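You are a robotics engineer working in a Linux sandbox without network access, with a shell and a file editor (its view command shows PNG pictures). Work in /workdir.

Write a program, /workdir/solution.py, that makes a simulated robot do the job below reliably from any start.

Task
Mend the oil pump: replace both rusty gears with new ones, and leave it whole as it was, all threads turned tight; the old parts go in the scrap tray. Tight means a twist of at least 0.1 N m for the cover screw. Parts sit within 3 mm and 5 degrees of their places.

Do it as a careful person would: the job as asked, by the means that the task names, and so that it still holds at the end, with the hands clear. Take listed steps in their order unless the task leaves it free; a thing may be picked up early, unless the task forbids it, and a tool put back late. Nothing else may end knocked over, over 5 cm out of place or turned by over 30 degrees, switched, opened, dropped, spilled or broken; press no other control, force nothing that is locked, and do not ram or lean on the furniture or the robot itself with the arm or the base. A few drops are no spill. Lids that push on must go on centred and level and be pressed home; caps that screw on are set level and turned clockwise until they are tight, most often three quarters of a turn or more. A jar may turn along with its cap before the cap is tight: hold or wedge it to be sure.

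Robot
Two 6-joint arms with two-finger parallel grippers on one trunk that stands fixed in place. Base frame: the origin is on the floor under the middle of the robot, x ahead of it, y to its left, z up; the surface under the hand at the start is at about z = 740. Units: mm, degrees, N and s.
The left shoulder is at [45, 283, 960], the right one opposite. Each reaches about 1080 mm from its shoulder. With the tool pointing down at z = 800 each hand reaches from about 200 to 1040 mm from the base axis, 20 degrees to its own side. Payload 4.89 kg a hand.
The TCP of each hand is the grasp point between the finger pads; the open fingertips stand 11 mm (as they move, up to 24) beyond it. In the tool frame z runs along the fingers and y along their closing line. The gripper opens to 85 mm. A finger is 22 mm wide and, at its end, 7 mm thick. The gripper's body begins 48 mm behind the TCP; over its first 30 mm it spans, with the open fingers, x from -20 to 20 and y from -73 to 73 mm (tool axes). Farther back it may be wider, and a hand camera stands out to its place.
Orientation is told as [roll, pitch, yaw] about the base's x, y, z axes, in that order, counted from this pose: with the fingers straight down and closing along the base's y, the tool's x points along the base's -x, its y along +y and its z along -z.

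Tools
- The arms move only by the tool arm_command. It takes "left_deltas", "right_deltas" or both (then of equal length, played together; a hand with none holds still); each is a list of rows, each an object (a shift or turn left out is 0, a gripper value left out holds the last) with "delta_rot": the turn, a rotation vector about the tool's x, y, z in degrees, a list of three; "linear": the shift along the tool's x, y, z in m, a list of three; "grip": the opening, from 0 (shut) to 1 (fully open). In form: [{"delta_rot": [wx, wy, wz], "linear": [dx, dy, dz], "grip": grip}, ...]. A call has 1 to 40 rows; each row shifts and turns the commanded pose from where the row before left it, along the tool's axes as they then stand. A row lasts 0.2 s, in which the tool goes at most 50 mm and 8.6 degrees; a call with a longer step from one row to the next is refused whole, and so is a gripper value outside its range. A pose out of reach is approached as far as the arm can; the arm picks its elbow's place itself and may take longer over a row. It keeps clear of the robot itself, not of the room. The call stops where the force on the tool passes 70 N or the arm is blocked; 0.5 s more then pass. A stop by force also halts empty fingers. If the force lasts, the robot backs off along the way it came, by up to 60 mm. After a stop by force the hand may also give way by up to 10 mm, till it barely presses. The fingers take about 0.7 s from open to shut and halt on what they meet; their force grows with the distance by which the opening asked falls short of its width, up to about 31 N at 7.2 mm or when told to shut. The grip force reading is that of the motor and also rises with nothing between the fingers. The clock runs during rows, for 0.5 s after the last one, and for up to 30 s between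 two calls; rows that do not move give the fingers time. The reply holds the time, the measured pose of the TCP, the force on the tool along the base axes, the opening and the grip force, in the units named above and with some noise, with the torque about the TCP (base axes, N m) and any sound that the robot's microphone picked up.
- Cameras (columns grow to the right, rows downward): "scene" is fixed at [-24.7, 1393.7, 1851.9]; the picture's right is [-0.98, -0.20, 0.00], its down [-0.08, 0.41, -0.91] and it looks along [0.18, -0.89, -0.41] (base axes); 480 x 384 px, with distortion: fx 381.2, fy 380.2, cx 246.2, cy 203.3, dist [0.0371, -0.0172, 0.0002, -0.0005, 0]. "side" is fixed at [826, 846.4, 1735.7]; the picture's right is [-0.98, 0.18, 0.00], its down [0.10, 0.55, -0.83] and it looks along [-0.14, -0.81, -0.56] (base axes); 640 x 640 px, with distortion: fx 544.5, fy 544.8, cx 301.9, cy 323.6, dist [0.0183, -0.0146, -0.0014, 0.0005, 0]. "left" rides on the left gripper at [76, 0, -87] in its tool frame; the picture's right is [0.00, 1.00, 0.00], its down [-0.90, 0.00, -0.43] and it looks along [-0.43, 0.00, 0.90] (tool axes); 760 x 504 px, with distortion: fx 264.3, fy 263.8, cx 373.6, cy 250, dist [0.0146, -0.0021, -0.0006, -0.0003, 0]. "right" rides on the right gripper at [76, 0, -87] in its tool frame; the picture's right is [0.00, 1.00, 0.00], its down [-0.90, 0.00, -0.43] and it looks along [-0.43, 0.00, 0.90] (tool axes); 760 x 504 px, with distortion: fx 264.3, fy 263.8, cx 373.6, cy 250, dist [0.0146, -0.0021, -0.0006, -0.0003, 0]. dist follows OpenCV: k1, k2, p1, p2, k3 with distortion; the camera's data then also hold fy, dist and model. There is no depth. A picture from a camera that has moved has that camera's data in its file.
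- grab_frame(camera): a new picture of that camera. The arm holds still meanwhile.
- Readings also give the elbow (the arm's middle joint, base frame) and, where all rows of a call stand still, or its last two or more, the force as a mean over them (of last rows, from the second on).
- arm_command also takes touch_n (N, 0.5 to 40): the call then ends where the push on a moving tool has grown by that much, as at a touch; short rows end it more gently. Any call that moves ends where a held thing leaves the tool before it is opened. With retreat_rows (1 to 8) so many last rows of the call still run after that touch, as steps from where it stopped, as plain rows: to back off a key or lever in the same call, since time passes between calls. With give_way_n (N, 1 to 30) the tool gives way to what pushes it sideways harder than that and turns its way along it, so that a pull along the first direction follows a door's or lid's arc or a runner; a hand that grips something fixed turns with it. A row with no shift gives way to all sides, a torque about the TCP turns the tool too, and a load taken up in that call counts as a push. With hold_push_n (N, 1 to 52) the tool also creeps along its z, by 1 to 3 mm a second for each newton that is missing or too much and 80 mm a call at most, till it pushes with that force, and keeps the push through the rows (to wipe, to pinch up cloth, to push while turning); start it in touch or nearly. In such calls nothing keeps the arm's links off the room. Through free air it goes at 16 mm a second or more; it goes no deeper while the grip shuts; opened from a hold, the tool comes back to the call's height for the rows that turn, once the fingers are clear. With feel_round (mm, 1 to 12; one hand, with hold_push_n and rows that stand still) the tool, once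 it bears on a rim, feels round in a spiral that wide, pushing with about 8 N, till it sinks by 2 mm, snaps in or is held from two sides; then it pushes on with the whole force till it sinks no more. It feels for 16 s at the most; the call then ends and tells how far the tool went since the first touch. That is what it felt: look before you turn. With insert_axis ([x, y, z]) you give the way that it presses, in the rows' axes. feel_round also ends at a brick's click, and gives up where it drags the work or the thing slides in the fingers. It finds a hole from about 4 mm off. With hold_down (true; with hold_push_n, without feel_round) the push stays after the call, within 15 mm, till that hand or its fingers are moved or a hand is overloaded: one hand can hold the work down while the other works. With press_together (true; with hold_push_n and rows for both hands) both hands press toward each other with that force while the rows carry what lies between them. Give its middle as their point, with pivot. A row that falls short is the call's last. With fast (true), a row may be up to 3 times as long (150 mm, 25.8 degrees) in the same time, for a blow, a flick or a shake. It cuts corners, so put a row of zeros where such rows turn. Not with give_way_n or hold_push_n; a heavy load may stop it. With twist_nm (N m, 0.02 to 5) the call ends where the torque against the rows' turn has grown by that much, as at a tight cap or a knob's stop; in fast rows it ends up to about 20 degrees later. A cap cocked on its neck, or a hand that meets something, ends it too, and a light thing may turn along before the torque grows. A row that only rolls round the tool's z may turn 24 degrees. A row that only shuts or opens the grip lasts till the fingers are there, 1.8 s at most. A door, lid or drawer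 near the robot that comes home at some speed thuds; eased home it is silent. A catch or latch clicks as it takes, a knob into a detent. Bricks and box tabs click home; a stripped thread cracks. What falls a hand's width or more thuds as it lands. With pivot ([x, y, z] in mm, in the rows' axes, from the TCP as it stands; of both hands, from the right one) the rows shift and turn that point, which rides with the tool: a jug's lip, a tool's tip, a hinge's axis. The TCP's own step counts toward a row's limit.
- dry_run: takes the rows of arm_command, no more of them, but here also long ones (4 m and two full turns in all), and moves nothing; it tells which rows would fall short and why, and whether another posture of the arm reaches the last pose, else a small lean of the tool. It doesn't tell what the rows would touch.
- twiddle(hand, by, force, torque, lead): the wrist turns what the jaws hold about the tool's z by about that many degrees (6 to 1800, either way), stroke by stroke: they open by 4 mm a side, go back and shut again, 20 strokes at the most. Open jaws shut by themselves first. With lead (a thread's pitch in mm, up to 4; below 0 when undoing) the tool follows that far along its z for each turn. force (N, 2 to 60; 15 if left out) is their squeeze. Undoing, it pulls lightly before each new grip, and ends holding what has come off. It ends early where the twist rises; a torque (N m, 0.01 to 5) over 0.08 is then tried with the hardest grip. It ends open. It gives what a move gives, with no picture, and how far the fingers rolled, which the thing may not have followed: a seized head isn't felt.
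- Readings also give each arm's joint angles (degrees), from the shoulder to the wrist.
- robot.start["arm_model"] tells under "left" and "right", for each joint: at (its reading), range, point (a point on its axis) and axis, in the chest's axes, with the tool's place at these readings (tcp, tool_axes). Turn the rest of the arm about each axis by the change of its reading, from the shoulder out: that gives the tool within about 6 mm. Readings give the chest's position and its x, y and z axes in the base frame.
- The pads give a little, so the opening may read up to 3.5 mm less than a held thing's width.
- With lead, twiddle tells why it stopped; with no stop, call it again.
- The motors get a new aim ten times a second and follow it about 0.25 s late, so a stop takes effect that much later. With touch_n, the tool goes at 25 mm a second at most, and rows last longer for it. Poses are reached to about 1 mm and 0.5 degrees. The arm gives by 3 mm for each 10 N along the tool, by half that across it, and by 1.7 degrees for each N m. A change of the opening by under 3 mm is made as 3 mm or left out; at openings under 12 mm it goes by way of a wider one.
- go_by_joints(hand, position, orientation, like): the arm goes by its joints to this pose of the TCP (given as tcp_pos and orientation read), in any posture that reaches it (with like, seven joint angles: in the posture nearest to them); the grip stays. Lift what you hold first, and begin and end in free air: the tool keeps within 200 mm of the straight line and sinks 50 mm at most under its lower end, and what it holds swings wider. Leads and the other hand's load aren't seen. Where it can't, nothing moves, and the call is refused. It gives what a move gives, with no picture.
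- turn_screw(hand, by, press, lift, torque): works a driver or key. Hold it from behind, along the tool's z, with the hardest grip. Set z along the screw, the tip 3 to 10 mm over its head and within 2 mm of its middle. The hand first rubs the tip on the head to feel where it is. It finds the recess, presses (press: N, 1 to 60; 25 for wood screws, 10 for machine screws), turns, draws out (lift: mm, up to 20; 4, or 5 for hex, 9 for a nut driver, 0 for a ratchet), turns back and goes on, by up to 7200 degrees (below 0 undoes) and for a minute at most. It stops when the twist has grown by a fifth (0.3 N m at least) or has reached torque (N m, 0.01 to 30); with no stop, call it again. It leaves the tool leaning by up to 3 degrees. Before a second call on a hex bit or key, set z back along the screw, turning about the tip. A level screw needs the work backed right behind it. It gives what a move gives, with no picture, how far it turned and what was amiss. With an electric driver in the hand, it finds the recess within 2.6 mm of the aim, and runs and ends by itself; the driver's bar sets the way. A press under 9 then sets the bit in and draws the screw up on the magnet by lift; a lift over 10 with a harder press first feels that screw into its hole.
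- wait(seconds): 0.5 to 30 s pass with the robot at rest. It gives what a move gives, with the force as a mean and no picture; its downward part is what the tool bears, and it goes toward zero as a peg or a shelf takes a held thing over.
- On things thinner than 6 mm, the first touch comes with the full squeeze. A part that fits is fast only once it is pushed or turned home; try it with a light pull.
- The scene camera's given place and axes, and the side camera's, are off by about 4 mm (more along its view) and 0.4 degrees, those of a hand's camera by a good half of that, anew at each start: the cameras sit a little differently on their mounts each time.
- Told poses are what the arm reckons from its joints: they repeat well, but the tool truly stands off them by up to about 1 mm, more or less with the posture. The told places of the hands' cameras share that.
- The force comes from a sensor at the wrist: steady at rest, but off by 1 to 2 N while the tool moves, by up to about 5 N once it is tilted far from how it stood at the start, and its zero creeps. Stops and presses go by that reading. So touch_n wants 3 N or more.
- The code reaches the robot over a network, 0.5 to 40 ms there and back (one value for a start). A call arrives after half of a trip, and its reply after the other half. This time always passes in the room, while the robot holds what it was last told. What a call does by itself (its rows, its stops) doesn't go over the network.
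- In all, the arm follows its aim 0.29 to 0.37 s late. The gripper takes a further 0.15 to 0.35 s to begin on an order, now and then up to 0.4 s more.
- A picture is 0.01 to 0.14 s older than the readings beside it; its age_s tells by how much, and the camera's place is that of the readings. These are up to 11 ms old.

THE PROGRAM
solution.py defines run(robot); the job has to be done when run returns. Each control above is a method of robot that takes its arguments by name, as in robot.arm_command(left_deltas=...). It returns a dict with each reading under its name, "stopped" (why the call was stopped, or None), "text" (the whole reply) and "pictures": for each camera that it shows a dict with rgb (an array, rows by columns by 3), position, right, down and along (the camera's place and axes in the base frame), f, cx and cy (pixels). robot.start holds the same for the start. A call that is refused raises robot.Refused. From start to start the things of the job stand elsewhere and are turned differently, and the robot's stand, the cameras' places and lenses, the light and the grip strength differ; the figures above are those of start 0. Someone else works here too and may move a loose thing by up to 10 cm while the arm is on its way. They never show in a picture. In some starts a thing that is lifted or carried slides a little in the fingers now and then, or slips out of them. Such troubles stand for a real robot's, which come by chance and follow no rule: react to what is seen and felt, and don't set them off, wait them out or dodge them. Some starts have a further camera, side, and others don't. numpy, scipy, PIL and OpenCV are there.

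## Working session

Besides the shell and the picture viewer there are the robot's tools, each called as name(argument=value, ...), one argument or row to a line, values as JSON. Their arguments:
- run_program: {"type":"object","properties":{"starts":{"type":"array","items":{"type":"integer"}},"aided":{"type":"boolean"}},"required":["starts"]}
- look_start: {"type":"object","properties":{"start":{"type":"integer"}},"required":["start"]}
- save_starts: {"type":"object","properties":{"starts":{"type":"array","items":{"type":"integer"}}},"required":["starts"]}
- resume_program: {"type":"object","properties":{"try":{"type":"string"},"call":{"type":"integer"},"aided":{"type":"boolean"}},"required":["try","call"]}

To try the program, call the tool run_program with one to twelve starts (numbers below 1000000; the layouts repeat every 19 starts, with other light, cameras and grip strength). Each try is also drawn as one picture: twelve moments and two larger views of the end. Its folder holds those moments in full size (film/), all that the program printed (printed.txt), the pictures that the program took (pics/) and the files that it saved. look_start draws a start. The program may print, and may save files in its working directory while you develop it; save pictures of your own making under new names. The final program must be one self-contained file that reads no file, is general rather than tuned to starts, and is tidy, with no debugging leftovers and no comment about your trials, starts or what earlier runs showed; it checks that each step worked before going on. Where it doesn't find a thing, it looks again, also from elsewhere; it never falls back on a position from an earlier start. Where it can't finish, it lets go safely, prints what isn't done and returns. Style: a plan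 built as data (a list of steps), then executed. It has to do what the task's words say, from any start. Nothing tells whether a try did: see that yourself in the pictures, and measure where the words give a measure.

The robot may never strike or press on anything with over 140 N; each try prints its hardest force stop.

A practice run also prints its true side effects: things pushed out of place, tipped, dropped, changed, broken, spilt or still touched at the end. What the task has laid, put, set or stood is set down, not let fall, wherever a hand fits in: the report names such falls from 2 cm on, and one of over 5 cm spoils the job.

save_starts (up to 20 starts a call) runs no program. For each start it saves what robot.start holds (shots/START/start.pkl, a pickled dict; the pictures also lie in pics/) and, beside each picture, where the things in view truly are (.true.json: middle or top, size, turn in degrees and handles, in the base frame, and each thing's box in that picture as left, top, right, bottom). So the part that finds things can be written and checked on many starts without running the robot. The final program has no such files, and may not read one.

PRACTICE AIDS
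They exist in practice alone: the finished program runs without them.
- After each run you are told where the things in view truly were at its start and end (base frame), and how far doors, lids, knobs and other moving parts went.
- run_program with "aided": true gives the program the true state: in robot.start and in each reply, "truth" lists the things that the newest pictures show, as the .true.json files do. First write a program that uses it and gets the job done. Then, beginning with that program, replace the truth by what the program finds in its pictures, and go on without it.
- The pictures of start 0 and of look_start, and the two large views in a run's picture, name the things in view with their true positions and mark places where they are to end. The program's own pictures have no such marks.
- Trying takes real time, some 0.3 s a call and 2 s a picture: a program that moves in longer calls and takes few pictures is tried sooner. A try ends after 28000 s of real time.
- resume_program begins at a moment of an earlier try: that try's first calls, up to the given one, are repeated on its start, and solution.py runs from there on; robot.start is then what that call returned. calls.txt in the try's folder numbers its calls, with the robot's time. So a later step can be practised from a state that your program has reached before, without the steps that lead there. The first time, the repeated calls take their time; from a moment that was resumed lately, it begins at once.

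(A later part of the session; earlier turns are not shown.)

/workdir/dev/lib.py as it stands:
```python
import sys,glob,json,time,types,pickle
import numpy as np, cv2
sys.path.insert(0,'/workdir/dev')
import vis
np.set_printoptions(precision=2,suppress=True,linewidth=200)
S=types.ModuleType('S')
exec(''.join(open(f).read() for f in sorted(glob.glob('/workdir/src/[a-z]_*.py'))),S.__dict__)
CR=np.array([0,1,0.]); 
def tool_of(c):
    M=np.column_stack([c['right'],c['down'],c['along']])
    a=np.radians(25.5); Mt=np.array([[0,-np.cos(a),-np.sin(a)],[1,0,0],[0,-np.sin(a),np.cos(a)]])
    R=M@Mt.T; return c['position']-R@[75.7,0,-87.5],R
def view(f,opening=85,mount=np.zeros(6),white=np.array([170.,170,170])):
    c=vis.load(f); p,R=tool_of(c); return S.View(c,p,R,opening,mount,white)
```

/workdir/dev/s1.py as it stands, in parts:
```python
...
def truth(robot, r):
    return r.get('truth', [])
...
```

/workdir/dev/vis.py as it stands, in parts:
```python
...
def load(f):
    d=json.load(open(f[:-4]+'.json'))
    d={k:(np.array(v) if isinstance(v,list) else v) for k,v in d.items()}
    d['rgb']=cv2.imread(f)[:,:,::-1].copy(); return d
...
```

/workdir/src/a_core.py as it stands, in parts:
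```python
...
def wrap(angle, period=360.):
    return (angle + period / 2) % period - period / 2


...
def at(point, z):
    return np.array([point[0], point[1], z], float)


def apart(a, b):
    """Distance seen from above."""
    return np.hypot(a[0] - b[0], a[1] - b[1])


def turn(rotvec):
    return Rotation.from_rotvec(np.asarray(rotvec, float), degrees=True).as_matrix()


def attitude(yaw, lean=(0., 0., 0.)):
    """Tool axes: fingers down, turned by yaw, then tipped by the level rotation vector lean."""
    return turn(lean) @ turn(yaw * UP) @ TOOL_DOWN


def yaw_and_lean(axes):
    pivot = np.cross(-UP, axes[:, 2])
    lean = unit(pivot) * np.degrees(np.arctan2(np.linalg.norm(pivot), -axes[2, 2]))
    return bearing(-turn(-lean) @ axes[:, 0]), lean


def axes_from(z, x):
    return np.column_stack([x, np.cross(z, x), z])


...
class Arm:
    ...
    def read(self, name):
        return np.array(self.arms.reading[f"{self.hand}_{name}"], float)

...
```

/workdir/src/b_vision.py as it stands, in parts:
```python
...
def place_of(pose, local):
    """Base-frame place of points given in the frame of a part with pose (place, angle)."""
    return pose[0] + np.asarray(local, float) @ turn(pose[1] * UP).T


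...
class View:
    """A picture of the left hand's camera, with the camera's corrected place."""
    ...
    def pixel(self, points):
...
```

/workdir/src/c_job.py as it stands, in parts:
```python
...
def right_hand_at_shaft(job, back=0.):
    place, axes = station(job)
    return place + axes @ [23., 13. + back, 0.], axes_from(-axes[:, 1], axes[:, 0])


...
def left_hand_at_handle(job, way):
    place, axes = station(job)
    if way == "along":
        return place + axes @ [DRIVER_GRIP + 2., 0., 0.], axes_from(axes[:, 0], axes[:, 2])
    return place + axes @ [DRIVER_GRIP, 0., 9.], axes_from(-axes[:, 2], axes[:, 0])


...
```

View /workdir/runs/018_start38/film.png

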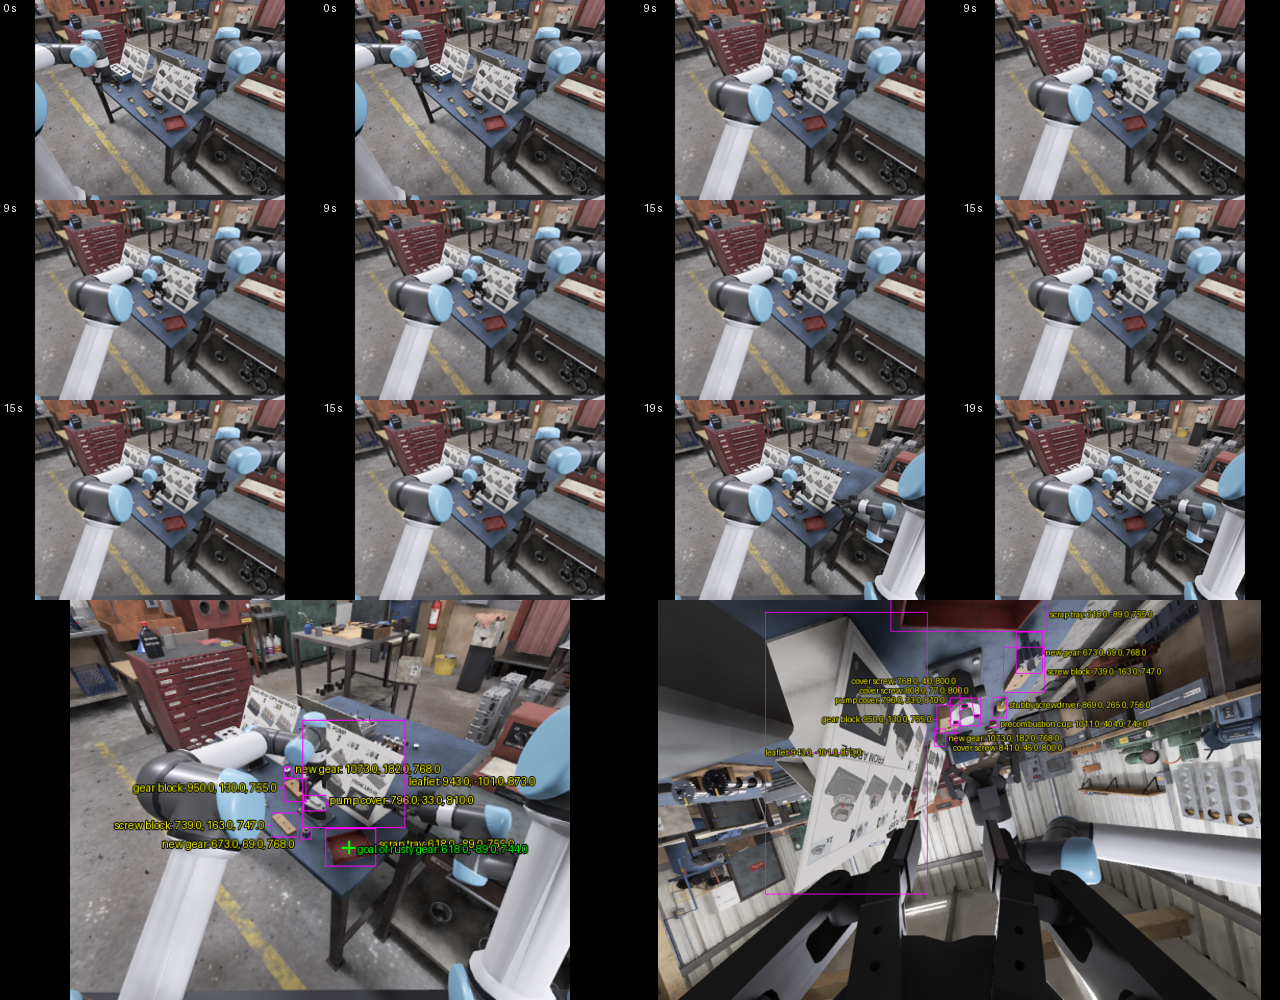

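```bash
cd /workdir && for r in runs/018_*; do tail -1 $r/log.jsonl | python3 -c "
import json,sys
d=json.loads(sys.stdin.read()); print({k:v for k,v in d.items() if k.startswith('right') or k=='text'})"; cat $r/notes.txt; done; grep -n "^r " runs/006_start0/printed.txt runs/015_start0/printed.txt | cut -c1-220; grep -n "^\[" runs/006_start0/printed.txt | cut -c1-200
```

```text
{'right_tcp_pos': [609.1, -213.6, 970.6], 'right_orientation': [36.4, -63.8, 6.8], 'right_ft_force': [2.7, -0.9, 0.8], 'right_ft_torque': [0.03, 0.18, 0.3], 'right_width': 39.9, 'right_finger_force': 0.0, 'right_joint angles': [-13.6, 24.8, 0.0, 135.4, 213.1, 36.1, -15.1], 'right_elbow': [234.9, -454.8, 1346.0], "right joints allow a turn about the tool's z of": [190.0, -160.0], 'text': ['the right forearm leant on something, up to 165 N', 'head pan, tilt: [-0.5, 43.3]', 'hardest press of base, trunk or arm so far: 81 N', 'stops so far: 1', 'stopped in row 10 (right hand): the arm was blocked (forearm on something outside); the commanded pose is now the measured one']}
2 find_pump 0.5249245 (array([796. ,  32.6, 807. ]), np.float64(-135.0))
10 calibrate [ 0.68 -0.29  0.62  0.01 -0.05 -0.01] (array([795.88,  32.45, 798.  ]), np.float64(-134.8732888452125)) 0.21
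{'right_tcp_pos': [607.4, -213.9, 968.3], 'right_orientation': [36.2, -63.6, 6.7], 'right_ft_force': [1.4, -0.6, 0.8], 'right_ft_torque': [-0.05, 0.14, 0.3], 'right_width': 40.0, 'right_finger_force': 0.0, 'right_joint angles': [-13.6, 24.9, 0.0, 135.8, 213.6, 36.4, -15.0], 'right_elbow': [235.9, -455.0, 1344.9], "right joints allow a turn about the tool's z of": [190.0, -160.0], 'text': ['the right forearm leant on something, up to 216 N', 'hardest press of base, trunk or arm so far: 81 N', 'stops so far: 1', 'stopped in row 10 (right hand): the arm was blocked (forearm on something outside); the commanded pose is now the measured one']}
2 find_pump 0.53830206 (array([795.4,  34.6, 807. ]), np.float64(-136.0))
10 calibrate [-0.84  1.64  0.48 -0.1   0.03  0.03] (array([796.23,  32.21, 798.  ]), np.float64(-135.0181892314739)) 0.12
{'right_tcp_pos': [683.6, -209.3, 968.0], 'right_orientation': [36.0, -62.2, 6.5], 'right_ft_force': [1.7, 0.9, -1.4], 'right_ft_torque': [0.06, -0.01, 0.08], 'right_width': 40.3, 'right_finger_force': 0.0, 'right_joint angles': [-10.5, 30.1, 0.0, 122.9, 206.5, 39.5, -12.4], 'right_elbow': [271.0, -452.0, 1327.9], "right joints allow a turn about the tool's z of": [180.0, -160.0], 'text': ['the right forearm leant on something, up to 105 N', 'hardest press of base, trunk or arm so far: 57 N', 'stops so far: 1', 'stopped in row 10 (right hand): the arm was blocked (forearm on something outside); the commanded pose is now the measured one']}
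2 find_pump 0.5367284 (array([866.8,  31.4, 807. ]), np.float64(-137.0))
10 calibrate [ 0.22 -1.72 -2.81  0.03 -0.    0.25] (array([867.  ,  33.23, 798.  ]), np.float64(-135.27863369340815)) 0.21
runs/006_start0/printed.txt:7:r go [554.4 -39.8 954. ] | t 14.9 [554.6, -39.5, 953.1] [45.6, -69.9, -0.7] F [1.3, 0.3, 2.3] T [-0.24, 0.25, 0.12] w 24.8 0.1 
runs/006_start0/printed.txt:9:r go [600.9   9.7 937.1] | t 16.2 [600.7, 9.9, 936.9] [45.5, -69.9, -0.5] F [0.8, 0.2, 2.2] T [-0.23, 0.21, 0.07] w 24.8 0.0 
runs/006_start0/printed.txt:10:r grip 0 | t 17.5 [601.2, 9.8, 936.5] [45.2, -70.0, -0.3] F [3.3, -0.5, 1.9] T [-0.27, 0.15, 0.14] w 6.1 29.8 
runs/006_start0/printed.txt:16:r grip 25 | t 25.9 [600.9, 10.1, 936.6] [45.8, -70.3, -0.8] F [1.5, 0.1, 2.0] T [-0.2, 0.24, 0.15] w 24.8 0.0 
runs/006_start0/printed.txt:17:r go [547.7 -46.9 956.4] | t 27.2 [547.5, -46.7, 955.6] [45.7, -70.0, -0.5] F [1.5, 0.5, 0.9] T [-0.12, 0.14, 0.11] w 24.8 0.1 
runs/015_start0/printed.txt:22:r go [600.9   9.7 937.1] | t 265.9 [600.5, 9.4, 937.5] [44.2, -70.0, 0.5] F [1.1, -0.3, 1.5] T [-0.16, 0.18, 0.15] w 24.8 0.0 
runs/015_start0/printed.txt:23:r grip 0 | t 267.2 [600.2, 9.8, 937.6] [44.2, -70.0, 0.6] F [-0.2, 1.7, 2.2] T [-0.24, 0.23, 0.21] w 5.8 29.1 
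runs/015_start0/printed.txt:26:r go [434.8 -25.7 997.6] | t 271.0 [434.8, -25.6, 997.9] [44.2, -69.9, 0.5] F [1.6, 0.0, 0.3] T [-0.13, 0.17, 0.15] w 5.8 29.2 
6:[12.0, 36.1, 0.0, 120.0, 229.0, 56.0, 4.8] [([618.0, 20.0, 955.0], 179.0, 76)]
8:[12.2, 37.2, 0.0, 130.3, 240.9, 56.6, 5.3]
12:[([615.0, 22.0, 956.0], 167.0, 70)]
14:[([615.0, 22.0, 956.0], 167.0, 70)]
21:[([805.0, 81.0, 864.0], 131.0, 83)]
```

```bash
cd /workdir && cat > /tmp/b.py <<'E'
import sys; sys.path.insert(0,'/workdir/dev')
from lib import *
st=pickle.load(open('/workdir/shots/0/start.pkl','rb'))
m=st['arm_model']['right']; print({k:np.array(v) for k,v in m.items()})
def fk(hand,q):
    m=st['arm_model'][hand]; pts=np.array(m['point'],float); ax=np.array(m['axis'],float); tcp=np.array(m['tcp'],float)
    for i in range(7):
        R=S.turn(ax[i]*(q[i]-m['at'][i])); p=pts[i].copy()
        pts[i+1:]=(pts[i+1:]-p)@R.T+p; ax[i+1:]=ax[i+1:]@R.T; tcp=R@(tcp-p)+p
    return pts+st['chest position'],ax,tcp+st['chest position']
P=(np.array([796,33,0.]),-135); loc=lambda c:((np.array(c)-P[0])@S.turn(P[1]*S.UP)).round()
for q in ([-13.6, 24.8, 0.0, 135.4, 213.1, 36.1, -15.1],[12.2, 37.2, 0.0, 130.3, 240.9, 56.6, 5.3]):
    p,a,t=fk('right',q); print(loc(p),t)
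for d in sorted(glob.glob('/workdir/shots/*'),key=lambda d:int(d.split('/')[-1])):
    T={}
    for f in glob.glob(d+'/**/*.true.json',recursive=True):
        j=json.load(open(f)); j=j if isinstance(j,list) else j.get('things',j)
        for t in j:
            if 'centre' in t: T[t['name']+str(t['centre'])]=t
    g=lambda n:[t for t in T.values() if t['name'].startswith(n)]
    p=g('pump')[0]; P=(S.at(p['centre'],0),p['yaw'])
    print(d[-2:],p['centre'][:2],[(loc(t['handles'][0])) for t in g('pin drawer')],[(loc(t['centre']),t['yaw']+135) for t in g('leaflet') if S.apart(t['centre'],P[0])<400],[loc(t['centre']) for t in g('small ex')])
print(set(t['name'] for t in T.values()))
E
python3 /tmp/b.py
```

```text
{'at': array([  1.08,  15.3 ,   0.  ,  86.03, 101.27,  89.98,   1.08]), 'range': array([[-170.,  170.],
       [ -95.,  112.],
       [   0.,    0.],
       [   2.,  164.],
       [ -66.,  273.],
       [-170.,  170.],
       [-175.,  175.]]), 'point': array([[  60. , -420. ,    0. ],
       [  57.4, -282. ,    0. ],
       [  57.4, -282. ,    0. ],
       [ 172. , -410.9,  409.9],
       [ 556.3, -403.7,  332.9],
       [ 553.9, -276.7,  332.9],
       [ 653.8, -274.8,  232.8]]), 'axis': array([[ 0.  ,  0.  ,  1.  ],
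       [-0.02,  1.  ,  0.  ],
       [ 0.  ,  0.  ,  0.  ],
       [-0.02,  1.  ,  0.  ],
       [ 0.02, -1.  ,  0.  ],
       [-1.  , -0.02,  0.  ],
       [-0.  ,  0.  , -1.  ]]), 'slides': array([False, False, False, False, False, False, False]), 'tcp': array([ 653.6, -274.7,   90.8]), 'tool_axes': array([[-1.,  0.,  0.],
       [ 0.,  1.,  0.],
       [-0.,  0., -1.]])}
[[ 841. -200.  960.]
 [ 723. -272.  960.]
 [ 723. -272.  960.]
 [ 742.  -52. 1346.]
 [ 673.   62.  977.]
 [ 565.   -4.  977.]
 [ 440.   45. 1021.]] [ 608.77 -213.9   970.67]
[[ 841. -200.  960.]
 [ 766. -316.  960.]
 [ 766. -316.  960.]
 [ 621.  -67. 1298.]
 [ 550.  -21.  916.]
 [ 481. -128.  916.]
 [ 360. -115.  988.]] [554.57 -39.75 953.87]
/0 [796.0, 33.0] [] [(array([ -9., 199., 873.]), -2.0)] []
/1 [761.0, -3.0] [] [(array([ 43., 194., 873.]), -1.0)] []
/2 [761.0, -74.0] [] [(array([ 16., 198., 873.]), 1.0)] []
/3 [725.0, -38.0] [] [(array([ 24., 198., 873.]), 0.0)] []
/4 [796.0, 33.0] [] [(array([-18., 208., 873.]), 3.0)] []
/5 [725.0, -38.0] [] [(array([ 25., 194., 873.]), -2.0)] []
/6 [725.0, -38.0] [] [(array([-56., 203., 873.]), -1.0)] []
/7 [725.0, -38.0] [] [(array([ 35., 212., 873.]), 2.0)] []
/8 [796.0, 33.0] [] [(array([-37., 216., 873.]), -2.0)] []
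/9 [796.0, -38.0] [] [(array([ 37., 192., 873.]), 0.0)] []
10 [725.0, -38.0] [] [(array([ 13., 204., 873.]), 3.0)] []
11 [761.0, -73.0] [] [(array([-13., 199., 873.]), 3.0)] []
12 [725.0, -38.0] [] [(array([ 60., 203., 873.]), 2.0)] []
13 [796.0, -38.0] [] [(array([ 93., 211., 873.]), -2.0)] []
14 [796.0, 33.0] [array([666.,  51., 802.])] [] []
15 [796.0, 33.0] [] [(array([-11., 193., 873.]), 2.0)] []
16 [796.0, 33.0] [] [(array([ 13., 215., 873.]), -1.0)] []
17 [867.0, 33.0] [] [] []
18 [796.0, -38.0] [] [(array([ 79., 218., 873.]), 1.0)] []
{'stubby screwdriver', 'pump cover', 'scrap tray', 'leaflet', 'cover screw', 'new gear'}
```

```bash
cd /workdir && python3 - <<'E'
import sys; sys.path.insert(0,'/workdir/dev')
from lib import *
P=(np.array([796,33,0.]),-135)
ims=[]
for cam,sc in (('side',1.5),('scene',2.5)):
    c=vis.load(f'runs/017_start19/pics/000_{cam}.png'); v=S.View(c,np.zeros(3),np.eye(3),85,np.zeros(6),np.full(3,170.))
    im=cv2.resize(np.ascontiguousarray(c['rgb'][...,::-1]),None,fx=sc,fy=sc,interpolation=cv2.INTER_CUBIC)
    for z,col in ((900,(0,255,0)),):
        pts=S.place_of(P,[[e,y,z] for e,y in [(1200,50),(340,50),(340,700)]])
        for a,b in zip(pts,pts[1:]):
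            px=(v.pixel(a+np.linspace(0,1,20)[:,None]*(b-a))+.5)*sc
            cv2.polylines(im,[px.astype(np.int32)],False,col,1)
    pts=S.place_of(P,[[e,y,740] for e,y in [(-800,-190),(323,-190),(323,500)]])
    for a,b in zip(pts,pts[1:]):
        px=(v.pixel(a+np.linspace(0,1,20)[:,None]*(b-a))+.5)*sc
        cv2.polylines(im,[px.astype(np.int32)],False,(0,255,255),1)
    ims.append(im[:960,:960] if cam=='side' else im[:960,200:1100])
cv2.imwrite('/tmp/m.png',np.hstack(ims))
E
```

```text
(no output)
```

View /tmp/m.png

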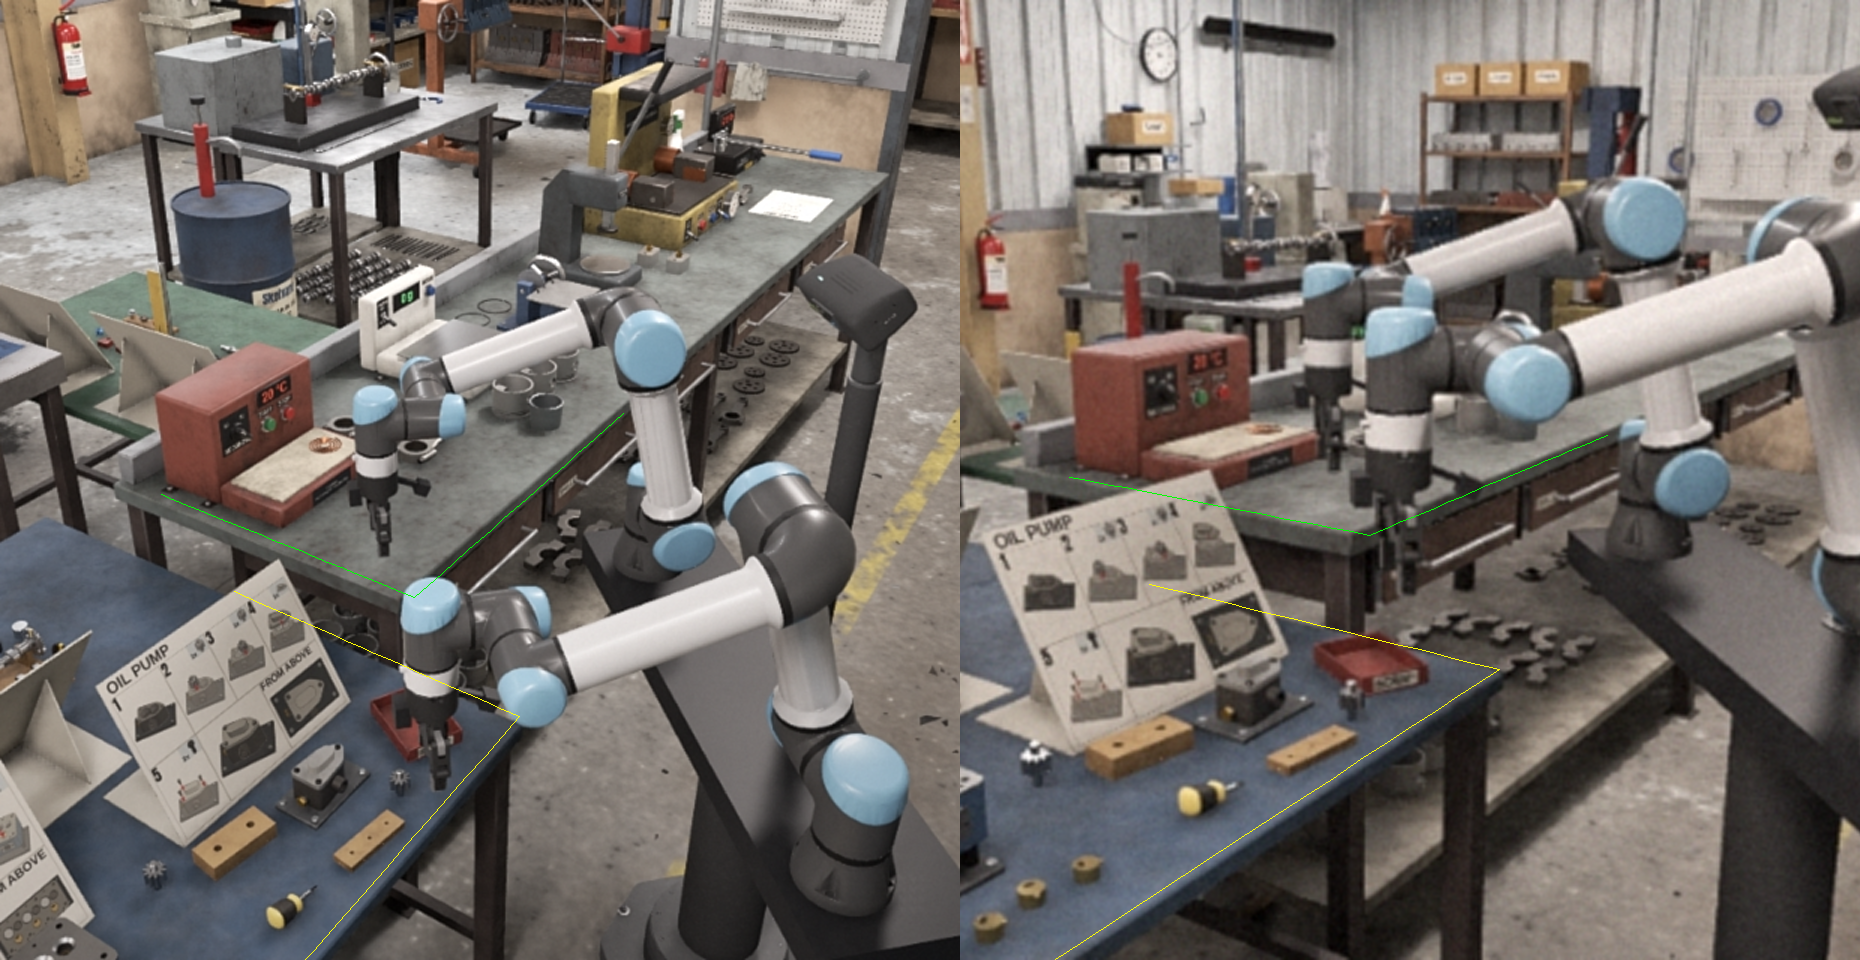

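```bash
cd /workdir && cat > dev/kin.py <<'E'
from lib import *
from scipy.optimize import least_squares
from scipy.spatial.transform import Rotation
ST=pickle.load(open('/workdir/shots/0/start.pkl','rb'))
def fk(hand,q):
    m=ST['arm_model'][hand]; pts=np.array(m['point'],float); ax=np.array(m['axis'],float); tcp=np.array(m['tcp'],float); T=np.array(m['tool_axes'],float)
    if abs(np.linalg.det(T)-1)>.1: print('det')
    T=T.T if False else T
    for i in range(7):
        R=S.turn(ax[i]*(q[i]-m['at'][i])); p=pts[i].copy()
        pts[i+1:]=(pts[i+1:]-p)@R.T+p; ax[i+1:]=ax[i+1:]@R.T; tcp=R@(tcp-p)+p; T=R@T
    return pts+ST['chest position'],ax,tcp+ST['chest position'],T
def ik(hand,p,R,q0=None):
    q0=np.array(ST['arm_model'][hand]['at'] if q0 is None else q0,float)
    idx=[0,1,3,4,5,6]
    def f(x):
        q=q0.copy(); q[idx]=x; _,_,t,T=fk(hand,q)
        return np.r_[t-p,3*Rotation.from_matrix(T.T@R).as_rotvec(degrees=True)]
    r=least_squares(f,q0[idx]); q=q0.copy(); q[idx]=r.x
    return q,np.linalg.norm(r.fun)
def path(hand,poses,q=None,n=5):
    out=[]
    for (p0,R0),(p1,R1) in zip(poses,poses[1:]):
        y0,l0=S.yaw_and_lean(R0); y1,l1=S.yaw_and_lean(R1)
        for s in np.arange(1,n+1)/n:
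            q,e=ik(hand,p0+s*(p1-p0),S.attitude(y0+s*S.wrap(y1-y0),l0+s*(l1-l0)),q); out.append((q,e))
    return out
def bench_gap(hand,q,pump):
    pts,ax,t,T=fk(hand,q)
    segs=[(pts[3],pts[4],50),(pts[4]-ax[4]*45,pts[5],50),(pts[5]-ax[5]*50,pts[6],48),(pts[6]-T[:,2]*150,pts[6]+T[:,2]*80,48),(t+T@[76,0,-87],t+T@[76,0,-100],30),(t,t-T[:,2]*60,45)]
    segs.append((pts[4]+ax[4]*60,pts[4]-ax[4]*60,50))
    best=1e9
    for a,b,r in segs:
        P=((a+np.linspace(0,1,12)[:,None]*(b-a))-S.at(pump,0))@S.turn(-135*S.UP)
        d=np.linalg.norm(np.maximum(np.column_stack([320-P[:,0],25-P[:,1],P[:,2]-925]),0),axis=1).min()-r
        best=min(best,d)
    return best
PUMPS=[(796,33),(761,-3),(761,-74),(725,-38),(796,-38),(867,33)]
E
cat > /tmp/b.py <<'E'
import sys; sys.path.insert(0,'/workdir/dev')
from kin import *
for d in sorted(glob.glob('runs/017_*')):
    T=json.load(open(d+'/truth.json')); g=lambda n:[t for t in T if t['name'].startswith(n)]
    P=S.at(g('pump')[0]['centre'],0); loc=lambda c:((np.array(c)-P)@S.turn(-135*S.UP)).round()
    print(d,P,[loc(t['handles'][0]) for t in g('pin dr')],[loc(t['centre']) for t in g('small ex')],[loc(t['centre']) for t in g('precomb')][:1])
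for spin,tilt,pos in [(0,(-14,-14),[136,-116,158]),(-15,(-14,-14),[136,-116,158]),(-15,(-20,-20),[110,-116,158]),(-15,(-12,-25),[100,-110,158]),(-20,(-15,-25),[80,-110,158]),(-20,(-15,-25),[80,-110,110]),(-25,(-20,-25),[60,-110,110])]:
    print(spin,tilt,pos)
    for p in PUMPS:
        class J: pump=(np.array([*p,798.]),-135.)
        S.station=lambda job:(S.place_of(job.pump,pos),S.turn((job.pump[1]+spin)*S.UP)@S.turn([*tilt,0.])@S.axes_from(np.array([0.,-1,0]),-S.UP))
        wait=(S.place_of(J.pump,[280,120,180]),S.attitude(0))
        r=path('right',[wait,S.right_hand_at_shaft(J,70),S.right_hand_at_shaft(J)])
        l=path('left',[(S.place_of(J.pump,[-150,-110,100]),S.attitude(-45)),S.left_hand_at_handle(J,'across')])
        print('  ',p,'gap',np.round([bench_gap('right',q,p) for q,e in r][::1]),'err %.1f'%max(e for q,e in r+l),'R',r[4][0][3:6].round(),'L',l[-1][0][3:].round())
E
python3 /tmp/b.py
```

```text
runs/017_start19 [796.  33.   0.] [array([666.,  51., 802.])] [array([-649.,  -78.,  795.])] [array([-414., -110.,  749.])]
runs/017_start20 [761.  -3.   0.] [] [array([-649.,  -78.,  795.])] [array([-414., -112.,  749.])]
runs/017_start21 [761. -73.   0.] [array([666.,  51., 802.])] [array([-649.,  -78.,  795.])] [array([-414., -111.,  749.])]
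runs/017_start25 [725. -38.   0.] [] [array([-649.,  -78.,  795.])] [array([-414., -110.,  749.])]
runs/017_start33 [796.  33.   0.] [] [array([-649.,  -78.,  795.])] [array([-414., -110.,  749.])]
runs/017_start36 [867.  33.   0.] [array([666.,  51., 802.])] [array([-649.,  -78.,  795.])] [array([-414., -111.,  749.])]
0 (-14, -14) [136, -116, 158]
   (796, 33) gap [ 26.  32.  48.  21. -50. -50. -50. -50. -50. -50.] err 0.0 R [130. 240.  57.] L [120. 229.  57.   5.]
   (761, -3) gap [ 26.  32.  48.  23. -42. -46. -49. -50. -50. -50.] err 0.0 R [139. 246.  52.] L [122. 231.  62.   7.]
   (761, -74) gap [ 26.  32.  48.  41.  -1.  -7. -14. -19. -24. -28.] err 0.0 R [144. 246.  39.] L [114. 227.  70.   9.]
   (725, -38) gap [ 26.  32.  48.  29. -24. -30. -35. -39. -43. -46.] err 0.0 R [147. 252.  46.] L [122. 232.  68.   9.]
   (796, -38) gap [ 26.  32.  48.  28. -24. -28. -32. -36. -39. -42.] err 0.0 R [136. 242.  46.] L [113. 226.  65.   8.]
   (867, 33) gap [ 26.  32.  48.  21. -50. -50. -50. -50. -50. -50.] err 0.0 R [120. 233.  55.] L [109. 222.  55.   4.]
-15 (-14, -14) [136, -116, 158]
   (796, 33) gap [ 26.  34.  60.  19.   3.  -0.  -4.  -7. -10. -14.] err 0.0 R [130. 243.  83.] L [117. 220.  37.  -5.]
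   (761, -3) gap [ 26.  34.  60.  23.   9.   5.   1.  -2.  -6. -10.] err 0.0 R [138. 249.  80.] L [119. 224.  42.  -2.]
   (761, -74) gap [26. 34. 60. 47. 37. 32. 26. 21. 16. 11.] err 0.0 R [145. 255.  67.] L [111. 222.  50.   2.]
   (725, -38) gap [26. 34. 60. 30. 17. 12.  8.  4. -0. -4.] err 0.0 R [146. 257.  76.] L [120. 227.  47.   1.]
   (796, -38) gap [26. 34. 60. 33. 24. 20. 15. 11.  6.  2.] err 0.0 R [137. 248.  72.] L [110. 220.  45.  -0.]
   (867, 33) gap [26. 34. 60. 21. 10.  6.  3. -1. -5. -8.] err 0.0 R [121. 236.  79.] L [105. 213.  37.  -5.]
-15 (-20, -20) [110, -116, 158]
   (796, 33) gap [ 31.  44.  73.  45.   4.  -1.  -6. -10. -14. -18.] err 0.0 R [126. 229.  82.] L [115. 203.  36.  -9.]
   (761, -3) gap [ 31.  44.  73.  47.   8.   3.  -1.  -6. -10. -14.] err 0.0 R [135. 234.  79.] L [118. 208.  40.  -4.]
   (761, -74) gap [31. 44. 73. 62. 33. 27. 21. 16. 11.  6.] err 0.0 R [142. 238.  68.] L [111. 209.  47.   1.]
   (725, -38) gap [31. 44. 73. 51. 15. 10.  4. -0. -5. -9.] err 0.0 R [143. 240.  75.] L [119. 213.  45.  -1.]
   (796, -38) gap [31. 44. 73. 54. 22. 17. 12.  7.  2. -2.] err 0.0 R [134. 233.  72.] L [109. 206.  43.  -2.]
   (867, 33) gap [ 31.  44.  73.  46.  10.   5.   0.  -4.  -9. -12.] err 0.0 R [117. 223.  78.] L [103. 197.  36.  -9.]
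-15 (-12, -25) [100, -110, 158]
   (796, 33) gap [ 34.  49.  78.  68.  21.  15.   8.   2.  -4. -11.] err 0.0 R [124. 218.  83.] L [112. 220.  32.   6.]
   (761, -3) gap [34. 49. 78. 70. 25. 18. 12.  5. -1. -8.] err 0.0 R [133. 222.  80.] L [115. 224.  37.   9.]
   (761, -74) gap [34. 49. 78. 81. 45. 37. 30. 23. 16.  9.] err 0.0 R [140. 225.  70.] L [108. 223.  44.  13.]
   (725, -38) gap [34. 49. 78. 73. 30. 23. 16.  9.  3. -4.] err 0.0 R [141. 227.  77.] L [117. 228.  41.  12.]
   (796, -38) gap [34. 49. 78. 75. 36. 29. 22. 15.  9.  2.] err 0.0 R [132. 221.  74.] L [106. 220.  40.  11.]
   (867, 33) gap [34. 49. 78. 69. 26. 19. 13.  6.  0. -6.] err 0.0 R [115. 213.  79.] L [100. 212.  32.   6.]
-20 (-15, -25) [80, -110, 158]
   (796, 33) gap [37. 57. 90. 69. 32. 25. 19. 12.  6. -0.] err 0.0 R [120. 216.  90.] L [110. 204.  27.  -6.]
   (761, -3) gap [37. 57. 90. 70. 35. 28. 21. 15.  8.  2.] err 0.0 R [128. 221.  88.] L [113. 210.  30.  -1.]
   (761, -74) gap [37. 57. 90. 80. 51. 44. 37. 30. 23. 17.] err 0.0 R [136. 224.  79.] L [106. 212.  37.   5.]
   (725, -38) gap [37. 57. 90. 73. 38. 31. 25. 18. 12.  5.] err 0.0 R [137. 225.  86.] L [115. 215.  34.   3.]
   (796, -38) gap [37. 57. 90. 75. 44. 38. 31. 24. 18. 12.] err 0.0 R [128. 220.  82.] L [104. 208.  33.   2.]
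   (867, 33) gap [37. 57. 90. 70. 37. 30. 24. 17. 11.  5.] err 0.0 R [111. 211.  87.] L [ 97. 197.  26.  -6.]
-20 (-15, -25) [80, -110, 110]
   (796, 33) gap [32. 49. 76. 31. 10.  6.  2. -1. -5. -9.] err 0.0 R [120. 223.  90.] L [109. 209.  27.  -6.]
   (761, -3) gap [32. 49. 76. 33. 14.  9.  6.  2. -2. -6.] err 0.0 R [128. 228.  88.] L [112. 216.  30.  -1.]
   (761, -74) gap [32. 49. 76. 47. 34. 29. 24. 20. 15. 11.] err 0.0 R [136. 233.  79.] L [106. 218.  37.   5.]
   (725, -38) gap [32. 49. 76. 37. 18. 14. 10.  6.  2. -2.] err 0.0 R [136. 234.  86.] L [115. 221.  34.   3.]
   (796, -38) gap [32. 49. 76. 40. 26. 21. 17. 13.  9.  5.] err 0.0 R [128. 228.  82.] L [103. 213.  33.   2.]
   (867, 33) gap [32. 49. 76. 33. 17. 12.  9.  5.  1. -3.] err 0.0 R [111. 217.  87.] L [ 97. 201.  26.  -6.]
-25 (-20, -25) [60, -110, 110]
   (796, 33) gap [36. 57. 89. 34. 26. 21. 17. 13.  9.  5.] err 0.0 R [115. 220.  97.] L [108. 183.  24. -26.]
   (761, -3) gap [36. 57. 89. 36. 28. 24. 19. 15. 11.  7.] err 0.0 R [124. 225.  95.] L [111. 192.  27. -19.]
   (761, -74) gap [36. 57. 89. 49. 44. 39. 34. 30. 25. 21.] err 0.0 R [132. 231.  87.] L [104. 199.  32.  -8.]
   (725, -38) gap [36. 57. 89. 39. 31. 26. 22. 18. 14.  9.] err 0.0 R [132. 231.  94.] L [113. 200.  30. -13.]
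   (796, -38) gap [36. 57. 89. 43. 39. 34. 29. 25. 21. 16.] err 0.0 R [124. 226.  90.] L [102. 192.  29. -14.]
   (867, 33) gap [36. 57. 89. 36. 32. 27. 23. 19. 14. 10.] err 0.0 R [106. 215.  93.] L [ 95. 176.  24. -26.]
```

```bash
cd /workdir && cat > /tmp/b.py <<'E'
import sys; sys.path.insert(0,'/workdir/dev')
from kin import *
for spin,tilt,pos in [(-10,(-14,-35),[90,-110,170]),(-10,(-14,-45),[70,-110,150]),(-10,(-20,-45),[70,-100,130]),(0,(-20,-45),[70,-100,140]),(-10,(-14,-55),[70,-100,120])]:
    print(spin,tilt,pos)
    for p in PUMPS:
        class J: pump=(np.array([*p,798.]),-135.)
        S.station=lambda job:(S.place_of(job.pump,pos),S.turn((job.pump[1]+spin)*S.UP)@S.turn([*tilt,0.])@S.axes_from(np.array([0.,-1,0]),-S.UP))
        wait=(S.place_of(J.pump,[280,120,200]),S.attitude(0))
        r=path('right',[wait,S.right_hand_at_shaft(J,70),S.right_hand_at_shaft(J)])
        l=path('left',[(S.place_of(J.pump,[-150,-110,100]),S.attitude(-45)),S.left_hand_at_handle(J,'across'),S.left_hand_at_handle(J,'along')])
        print('  ',p,'gap',np.round([bench_gap('right',q,p) for q,e in r][::1]),'err %.1f'%max(e for q,e in r+l),'R',r[4][0][3:].round(),'L',l[4][0][3:].round(),l[-1][0][3:].round())
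    print([(round(S.yaw_and_lean(x[1])[0]),S.yaw_and_lean(x[1])[1].round()) for x in (S.right_hand_at_shaft(J),S.left_hand_at_handle(J,'across'),S.left_hand_at_handle(J,'along'))])
E
python3 /tmp/b.py
```

```text
-10 (-14, -35) [90, -110, 170]
   (796, 33) gap [ 51.  66.  93. 129.  80.  72.  64.  56.  47.  39.] err 0.0 R [120. 195.  75.   5.] L [113. 217.  36.  17.] [ 34.  53.  74. -46.]
   (761, -3) gap [ 51.  66.  93. 130.  82.  73.  65.  57.  49.  40.] err 0.0 R [128. 197.  72.   3.] L [116. 221.  40.  19.] [ 41.  57.  72. -43.]
   (761, -74) gap [ 51.  66.  93. 130.  93.  84.  75.  66.  57.  48.] err 0.0 R [135. 196.  64.  -3.] L [109. 221.  48.  23.] [ 26.  51.  69. -39.]
   (725, -38) gap [ 51.  66.  93. 130.  85.  76.  67.  59.  50.  42.] err 0.0 R [136. 198.  70.   1.] L [118. 225.  45.  22.] [ 47.  60.  70. -40.]
   (796, -38) gap [ 51.  66.  93. 130.  87.  78.  70.  61.  53.  44.] err 0.0 R [127. 195.  68.  -0.] L [107. 218.  43.  21.] [ 15.  45.  71. -41.]
   (867, 33) gap [ 51.  66.  93. 130.  82.  74.  65.  57.  49.  41.] err 15.7 R [110. 190.  73.   3.] L [100. 210.  35.  16.] [  0.  40.  73. -46.]
[(24, array([ 36., -42.,   0.])), (-24, array([-66., -39.,   0.])), (-55, array([-9., 37.,  0.]))]
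-10 (-14, -45) [70, -110, 150]
   (796, 33) gap [ 53.  72. 103. 138. 116. 106.  96.  86.  77.  67.] err 0.0 R [112. 176.  76.   4.] L [110. 218.  32.  25.] [ 22.  41.  69. -52.]
   (761, -3) gap [ 53.  72. 103. 138. 117. 107.  97.  87.  77.  67.] err 0.0 R [120. 179.  74.   2.] L [113. 223.  37.  28.] [ 33.  47.  67. -50.]
   (761, -74) gap [ 53.  72. 103. 138. 124. 114. 103.  93.  83.  73.] err 0.0 R [126. 177.  68.  -5.] L [107. 222.  44.  32.] [ 14.  40.  64. -46.]
   (725, -38) gap [ 53.  72. 103. 138. 119. 109.  99.  89.  78.  68.] err 0.0 R [128. 180.  72.  -0.] L [116. 227.  41.  31.] [ 41.  52.  65. -47.]
   (796, -38) gap [ 53.  72. 103. 138. 121. 111. 100.  90.  80.  70.] err 5.7 R [119. 177.  71.  -2.] L [105. 219.  40.  30.] [  0.  33.  65. -48.]
   (867, 33) gap [ 53.  72. 103. 138. 117. 107.  97.  87.  78.  68.] err 28.9 R [102. 172.  74.   2.] L [ 98. 210.  32.  25.] [  0.  37.  67. -50.]
[(25, array([ 31., -34.,   0.])), (-15, array([-67., -38.,   0.])), (-55, array([-14.,  45.,   0.]))]
-10 (-20, -45) [70, -100, 130]
   (796, 33) gap [ 50.  68.  95. 125.  95.  85.  75.  65.  55.  46.] err 6.1 R [113. 179.  72.   7.] L [109. 206.  34.  17.] [  0.  29.  72. -49.]
   (761, -3) gap [ 50.  68.  95. 125.  96.  86.  76.  66.  56.  46.] err 0.0 R [121. 181.  70.   5.] L [112. 211.  37.  21.] [ 16.  37.  70. -48.]
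   (761, -74) gap [ 50.  68.  95. 125. 102.  91.  81.  71.  61.  50.] err 12.3 R [127. 180.  65.  -2.] L [106. 212.  44.  27.] [  0.  33.  66. -43.]
   (725, -38) gap [ 50.  68.  95. 125.  97.  87.  77.  67.  57.  47.] err 0.0 R [129. 183.  68.   3.] L [115. 216.  41.  25.] [ 29.  44.  68. -45.]
   (796, -38) gap [ 50.  68.  95. 125.  98.  88.  78.  68.  58.  48.] err 21.2 R [119. 179.  67.   1.] L [103. 209.  40.  24.] [  0.  35.  67. -45.]
   (867, 33) gap [ 50.  68.  95. 125.  96.  86.  76.  66.  56.  46.] err 43.6 R [102. 174.  71.   5.] L [ 96. 199.  33.  17.] [  0.  39.  69. -48.]
[(20, array([ 33., -33.,   0.])), (-16, array([-64., -33.,   0.])), (-55, array([-9., 48.,  0.]))]
0 (-20, -45) [70, -100, 140]
   (796, 33) gap [ 52.  70.  96. 108. 111. 101.  90.  80.  70.  60.] err 0.0 R [111. 172.  63.  -4.] L [112. 215.  44.  27.] [ 19.  39.  66. -44.]
   (761, -3) gap [ 52.  70.  96. 108. 112. 102.  92.  82.  72.  62.] err 0.0 R [119. 173.  61.  -7.] L [115. 219.  48.  30.] [ 32.  47.  64. -42.]
   (761, -74) gap [ 52.  70.  96. 108. 118. 108.  98.  87.  77.  66.] err 0.0 R [124. 169.  56. -15.] L [109. 218.  56.  34.] [ 12.  39.  61. -38.]
   (725, -38) gap [ 52.  70.  96. 108. 114. 104.  94.  84.  73.  63.] err 0.0 R [127. 173.  59. -10.] L [117. 222.  53.  32.] [ 40.  52.  62. -39.]
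   (796, -38) gap [ 52.  70.  96. 108. 115. 105.  95.  85.  75.  64.] err 7.2 R [117. 170.  58. -11.] L [107. 215.  51.  32.] [  0.  33.  62. -39.]
   (867, 33) gap [ 52.  70.  96. 108. 112. 102.  92.  82.  72.  62.] err 30.9 R [100. 167.  62.  -6.] L [100. 208.  44.  27.] [  0.  37.  64. -42.]
[(30, array([ 38., -26.,   0.])), (-6, array([-57., -44.,   0.])), (-45, array([-18.,  46.,   0.]))]
-10 (-14, -55) [70, -100, 120]
   (796, 33) gap [ 52.  71. 100. 132. 139. 128. 116. 105.  93.  82.] err 3.5 R [105. 161.  76.   1.] L [107. 221.  32.  36.] [  0.  25.  64. -57.]
   (761, -3) gap [ 52.  71. 100. 132. 140. 128. 117. 105.  94.  82.] err 0.0 R [114. 163.  75.  -1.] L [110. 226.  35.  39.] [ 22.  37.  62. -55.]
   (761, -74) gap [ 52.  71. 100. 132. 144. 132. 121. 109.  97.  86.] err 6.3 R [120. 162.  71.  -8.] L [104. 225.  43.  43.] [  0.  29.  58. -51.]
   (725, -38) gap [ 52.  71. 100. 132. 141. 129. 118. 106.  95.  83.] err 0.0 R [122. 164.  74.  -3.] L [113. 230.  40.  41.] [ 34.  43.  60. -53.]
   (796, -38) gap [ 52.  71. 100. 132. 142. 130. 119. 107.  96.  84.] err 16.4 R [112. 161.  72.  -5.] L [102. 222.  39.  41.] [  0.  30.  59. -53.]
   (867, 33) gap [ 52.  71. 100. 132. 140. 128. 117. 106.  94.  83.] err 41.4 R [ 95. 156.  75.  -1.] L [ 94. 213.  31.  36.] [  0.  34.  61. -54.]
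[(25, array([ 26., -25.,   0.])), (-5, array([-69., -37.,   0.])), (-55, array([-20.,  53.,   0.]))]
```

```bash
cd /workdir && sed -i 's/^for spin,tilt,pos in .*/for spin,tilt,pos in [(-10,(-14,-32),[125,-115,180]),(-10,(-10,-35),[130,-110,170])]:/' /tmp/b.py && python3 /tmp/b.py
```

```text
-10 (-14, -32) [125, -115, 180]
   (796, 33) gap [ 47.  57.  81. 118.  74.  67.  59.  51.  44.  36.] err 0.0 R [127. 201.  74.   5.] L [116. 219.  39.  15.] [ 42.  58.  74. -42.]
   (761, -3) gap [ 47.  57.  81. 118.  77.  69.  61.  53.  45.  38.] err 0.0 R [135. 203.  71.   3.] L [118. 223.  44.  18.] [ 47.  61.  72. -39.]
   (761, -74) gap [ 47.  57.  81. 118.  93.  84.  75.  66.  58.  49.] err 0.0 R [141. 201.  61.  -4.] L [111. 221.  52.  22.] [ 33.  56.  70. -35.]
   (725, -38) gap [ 47.  57.  81. 118.  82.  73.  65.  57.  48.  40.] err 0.0 R [143. 204.  67.   1.] L [120. 226.  49.  21.] [ 51.  64.  71. -36.]
   (796, -38) gap [ 47.  57.  81. 118.  85.  76.  68.  60.  52.  43.] err 0.0 R [134. 201.  65.  -1.] L [110. 219.  47.  20.] [ 27.  52.  72. -38.]
   (867, 33) gap [ 47.  57.  81. 118.  77.  69.  61.  53.  46.  38.] err 4.4 R [117. 197.  71.   3.] L [104. 212.  38.  15.] [  0.  39.  75. -43.]
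[(24, array([ 37., -45.,   0.])), (-26, array([-66., -40.,   0.])), (-55, array([-7., 34.,  0.]))]
-10 (-10, -35) [130, -110, 170]
   (796, 33) gap [ 46.  54.  76. 111.  82.  74.  66.  57.  49.  41.] err 0.0 R [126. 197.  75.   1.] L [115. 229.  39.  24.] [ 46.  62.  70. -44.]
   (761, -3) gap [ 46.  54.  76. 111.  85.  76.  68.  59.  51.  42.] err 0.0 R [134. 198.  72.  -2.] L [117. 232.  44.  25.] [ 51.  65.  68. -41.]
   (761, -74) gap [ 46.  54.  76. 111. 100.  91.  81.  72.  63.  54.] err 0.0 R [141. 196.  63.  -9.] L [110. 230.  52.  28.] [ 39.  62.  66. -37.]
   (725, -38) gap [ 46.  54.  76. 111.  89.  80.  71.  63.  54.  45.] err 0.0 R [142. 199.  69.  -4.] L [119. 234.  50.  27.] [ 55.  68.  67. -38.]
   (796, -38) gap [ 46.  54.  76. 111.  92.  83.  74.  66.  57.  48.] err 0.0 R [133. 196.  67.  -6.] L [108. 228.  47.  26.] [ 34.  58.  68. -40.]
   (867, 33) gap [ 46.  54.  76. 111.  85.  76.  68.  59.  51.  43.] err 0.0 R [117. 193.  72.  -1.] L [103. 222.  39.  23.] [ 11.  44.  71. -46.]
[(27, array([ 34., -43.,   0.])), (-23, array([-68., -43.,   0.])), (-55, array([-12.,  34.,   0.]))]
```

```bash
cd /workdir && sed -i 's/^for spin,tilt,pos in .*/for spin,tilt,pos in [(-10,(-12,-33),[635,5,975])]:/; s/(S.place_of(job.pump,pos),S.turn/(np.array(pos,float),S.turn/' /tmp/b.py && python3 /tmp/b.py
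```

```text
-10 (-12, -33) [635, 5, 975]
   (796, 33) gap [ 46.  54.  72. 103.  76.  68.  60.  52.  45.  37.] err 0.0 R [127. 199.  72.   1.] L [113. 223.  41.  20.] [ 38.  58.  72. -42.]
   (761, -3) gap [ 52.  69.  94. 122.  76.  68.  60.  52.  45.  37.] err 0.0 R [127. 199.  72.   1.] L [113. 223.  41.  20.] [ 38.  58.  72. -42.]
   (761, -74) gap [ 59.  86. 129. 131.  91.  83.  75.  68.  60.  52.] err 0.0 R [127. 199.  72.   1.] L [113. 223.  41.  20.] [ 38.  58.  72. -42.]
   (725, -38) gap [ 59.  85. 111. 127.  76.  68.  60.  52.  45.  37.] err 0.0 R [127. 199.  72.   1.] L [113. 223.  41.  20.] [ 38.  58.  72. -42.]
   (796, -38) gap [ 52.  70. 106. 130.  91.  83.  75.  67.  59.  52.] err 0.0 R [127. 199.  72.   1.] L [113. 223.  41.  20.] [ 38.  58.  72. -42.]
   (867, 33) gap [ 40.  44.  70. 112.  91.  83.  75.  67.  59.  52.] err 0.0 R [127. 199.  72.   1.] L [113. 223.  41.  20.] [ 38.  58.  72. -42.]
[(25, array([ 36., -45.,   0.])), (-25, array([-67., -41.,   0.])), (-55, array([-9., 34.,  0.]))]
```

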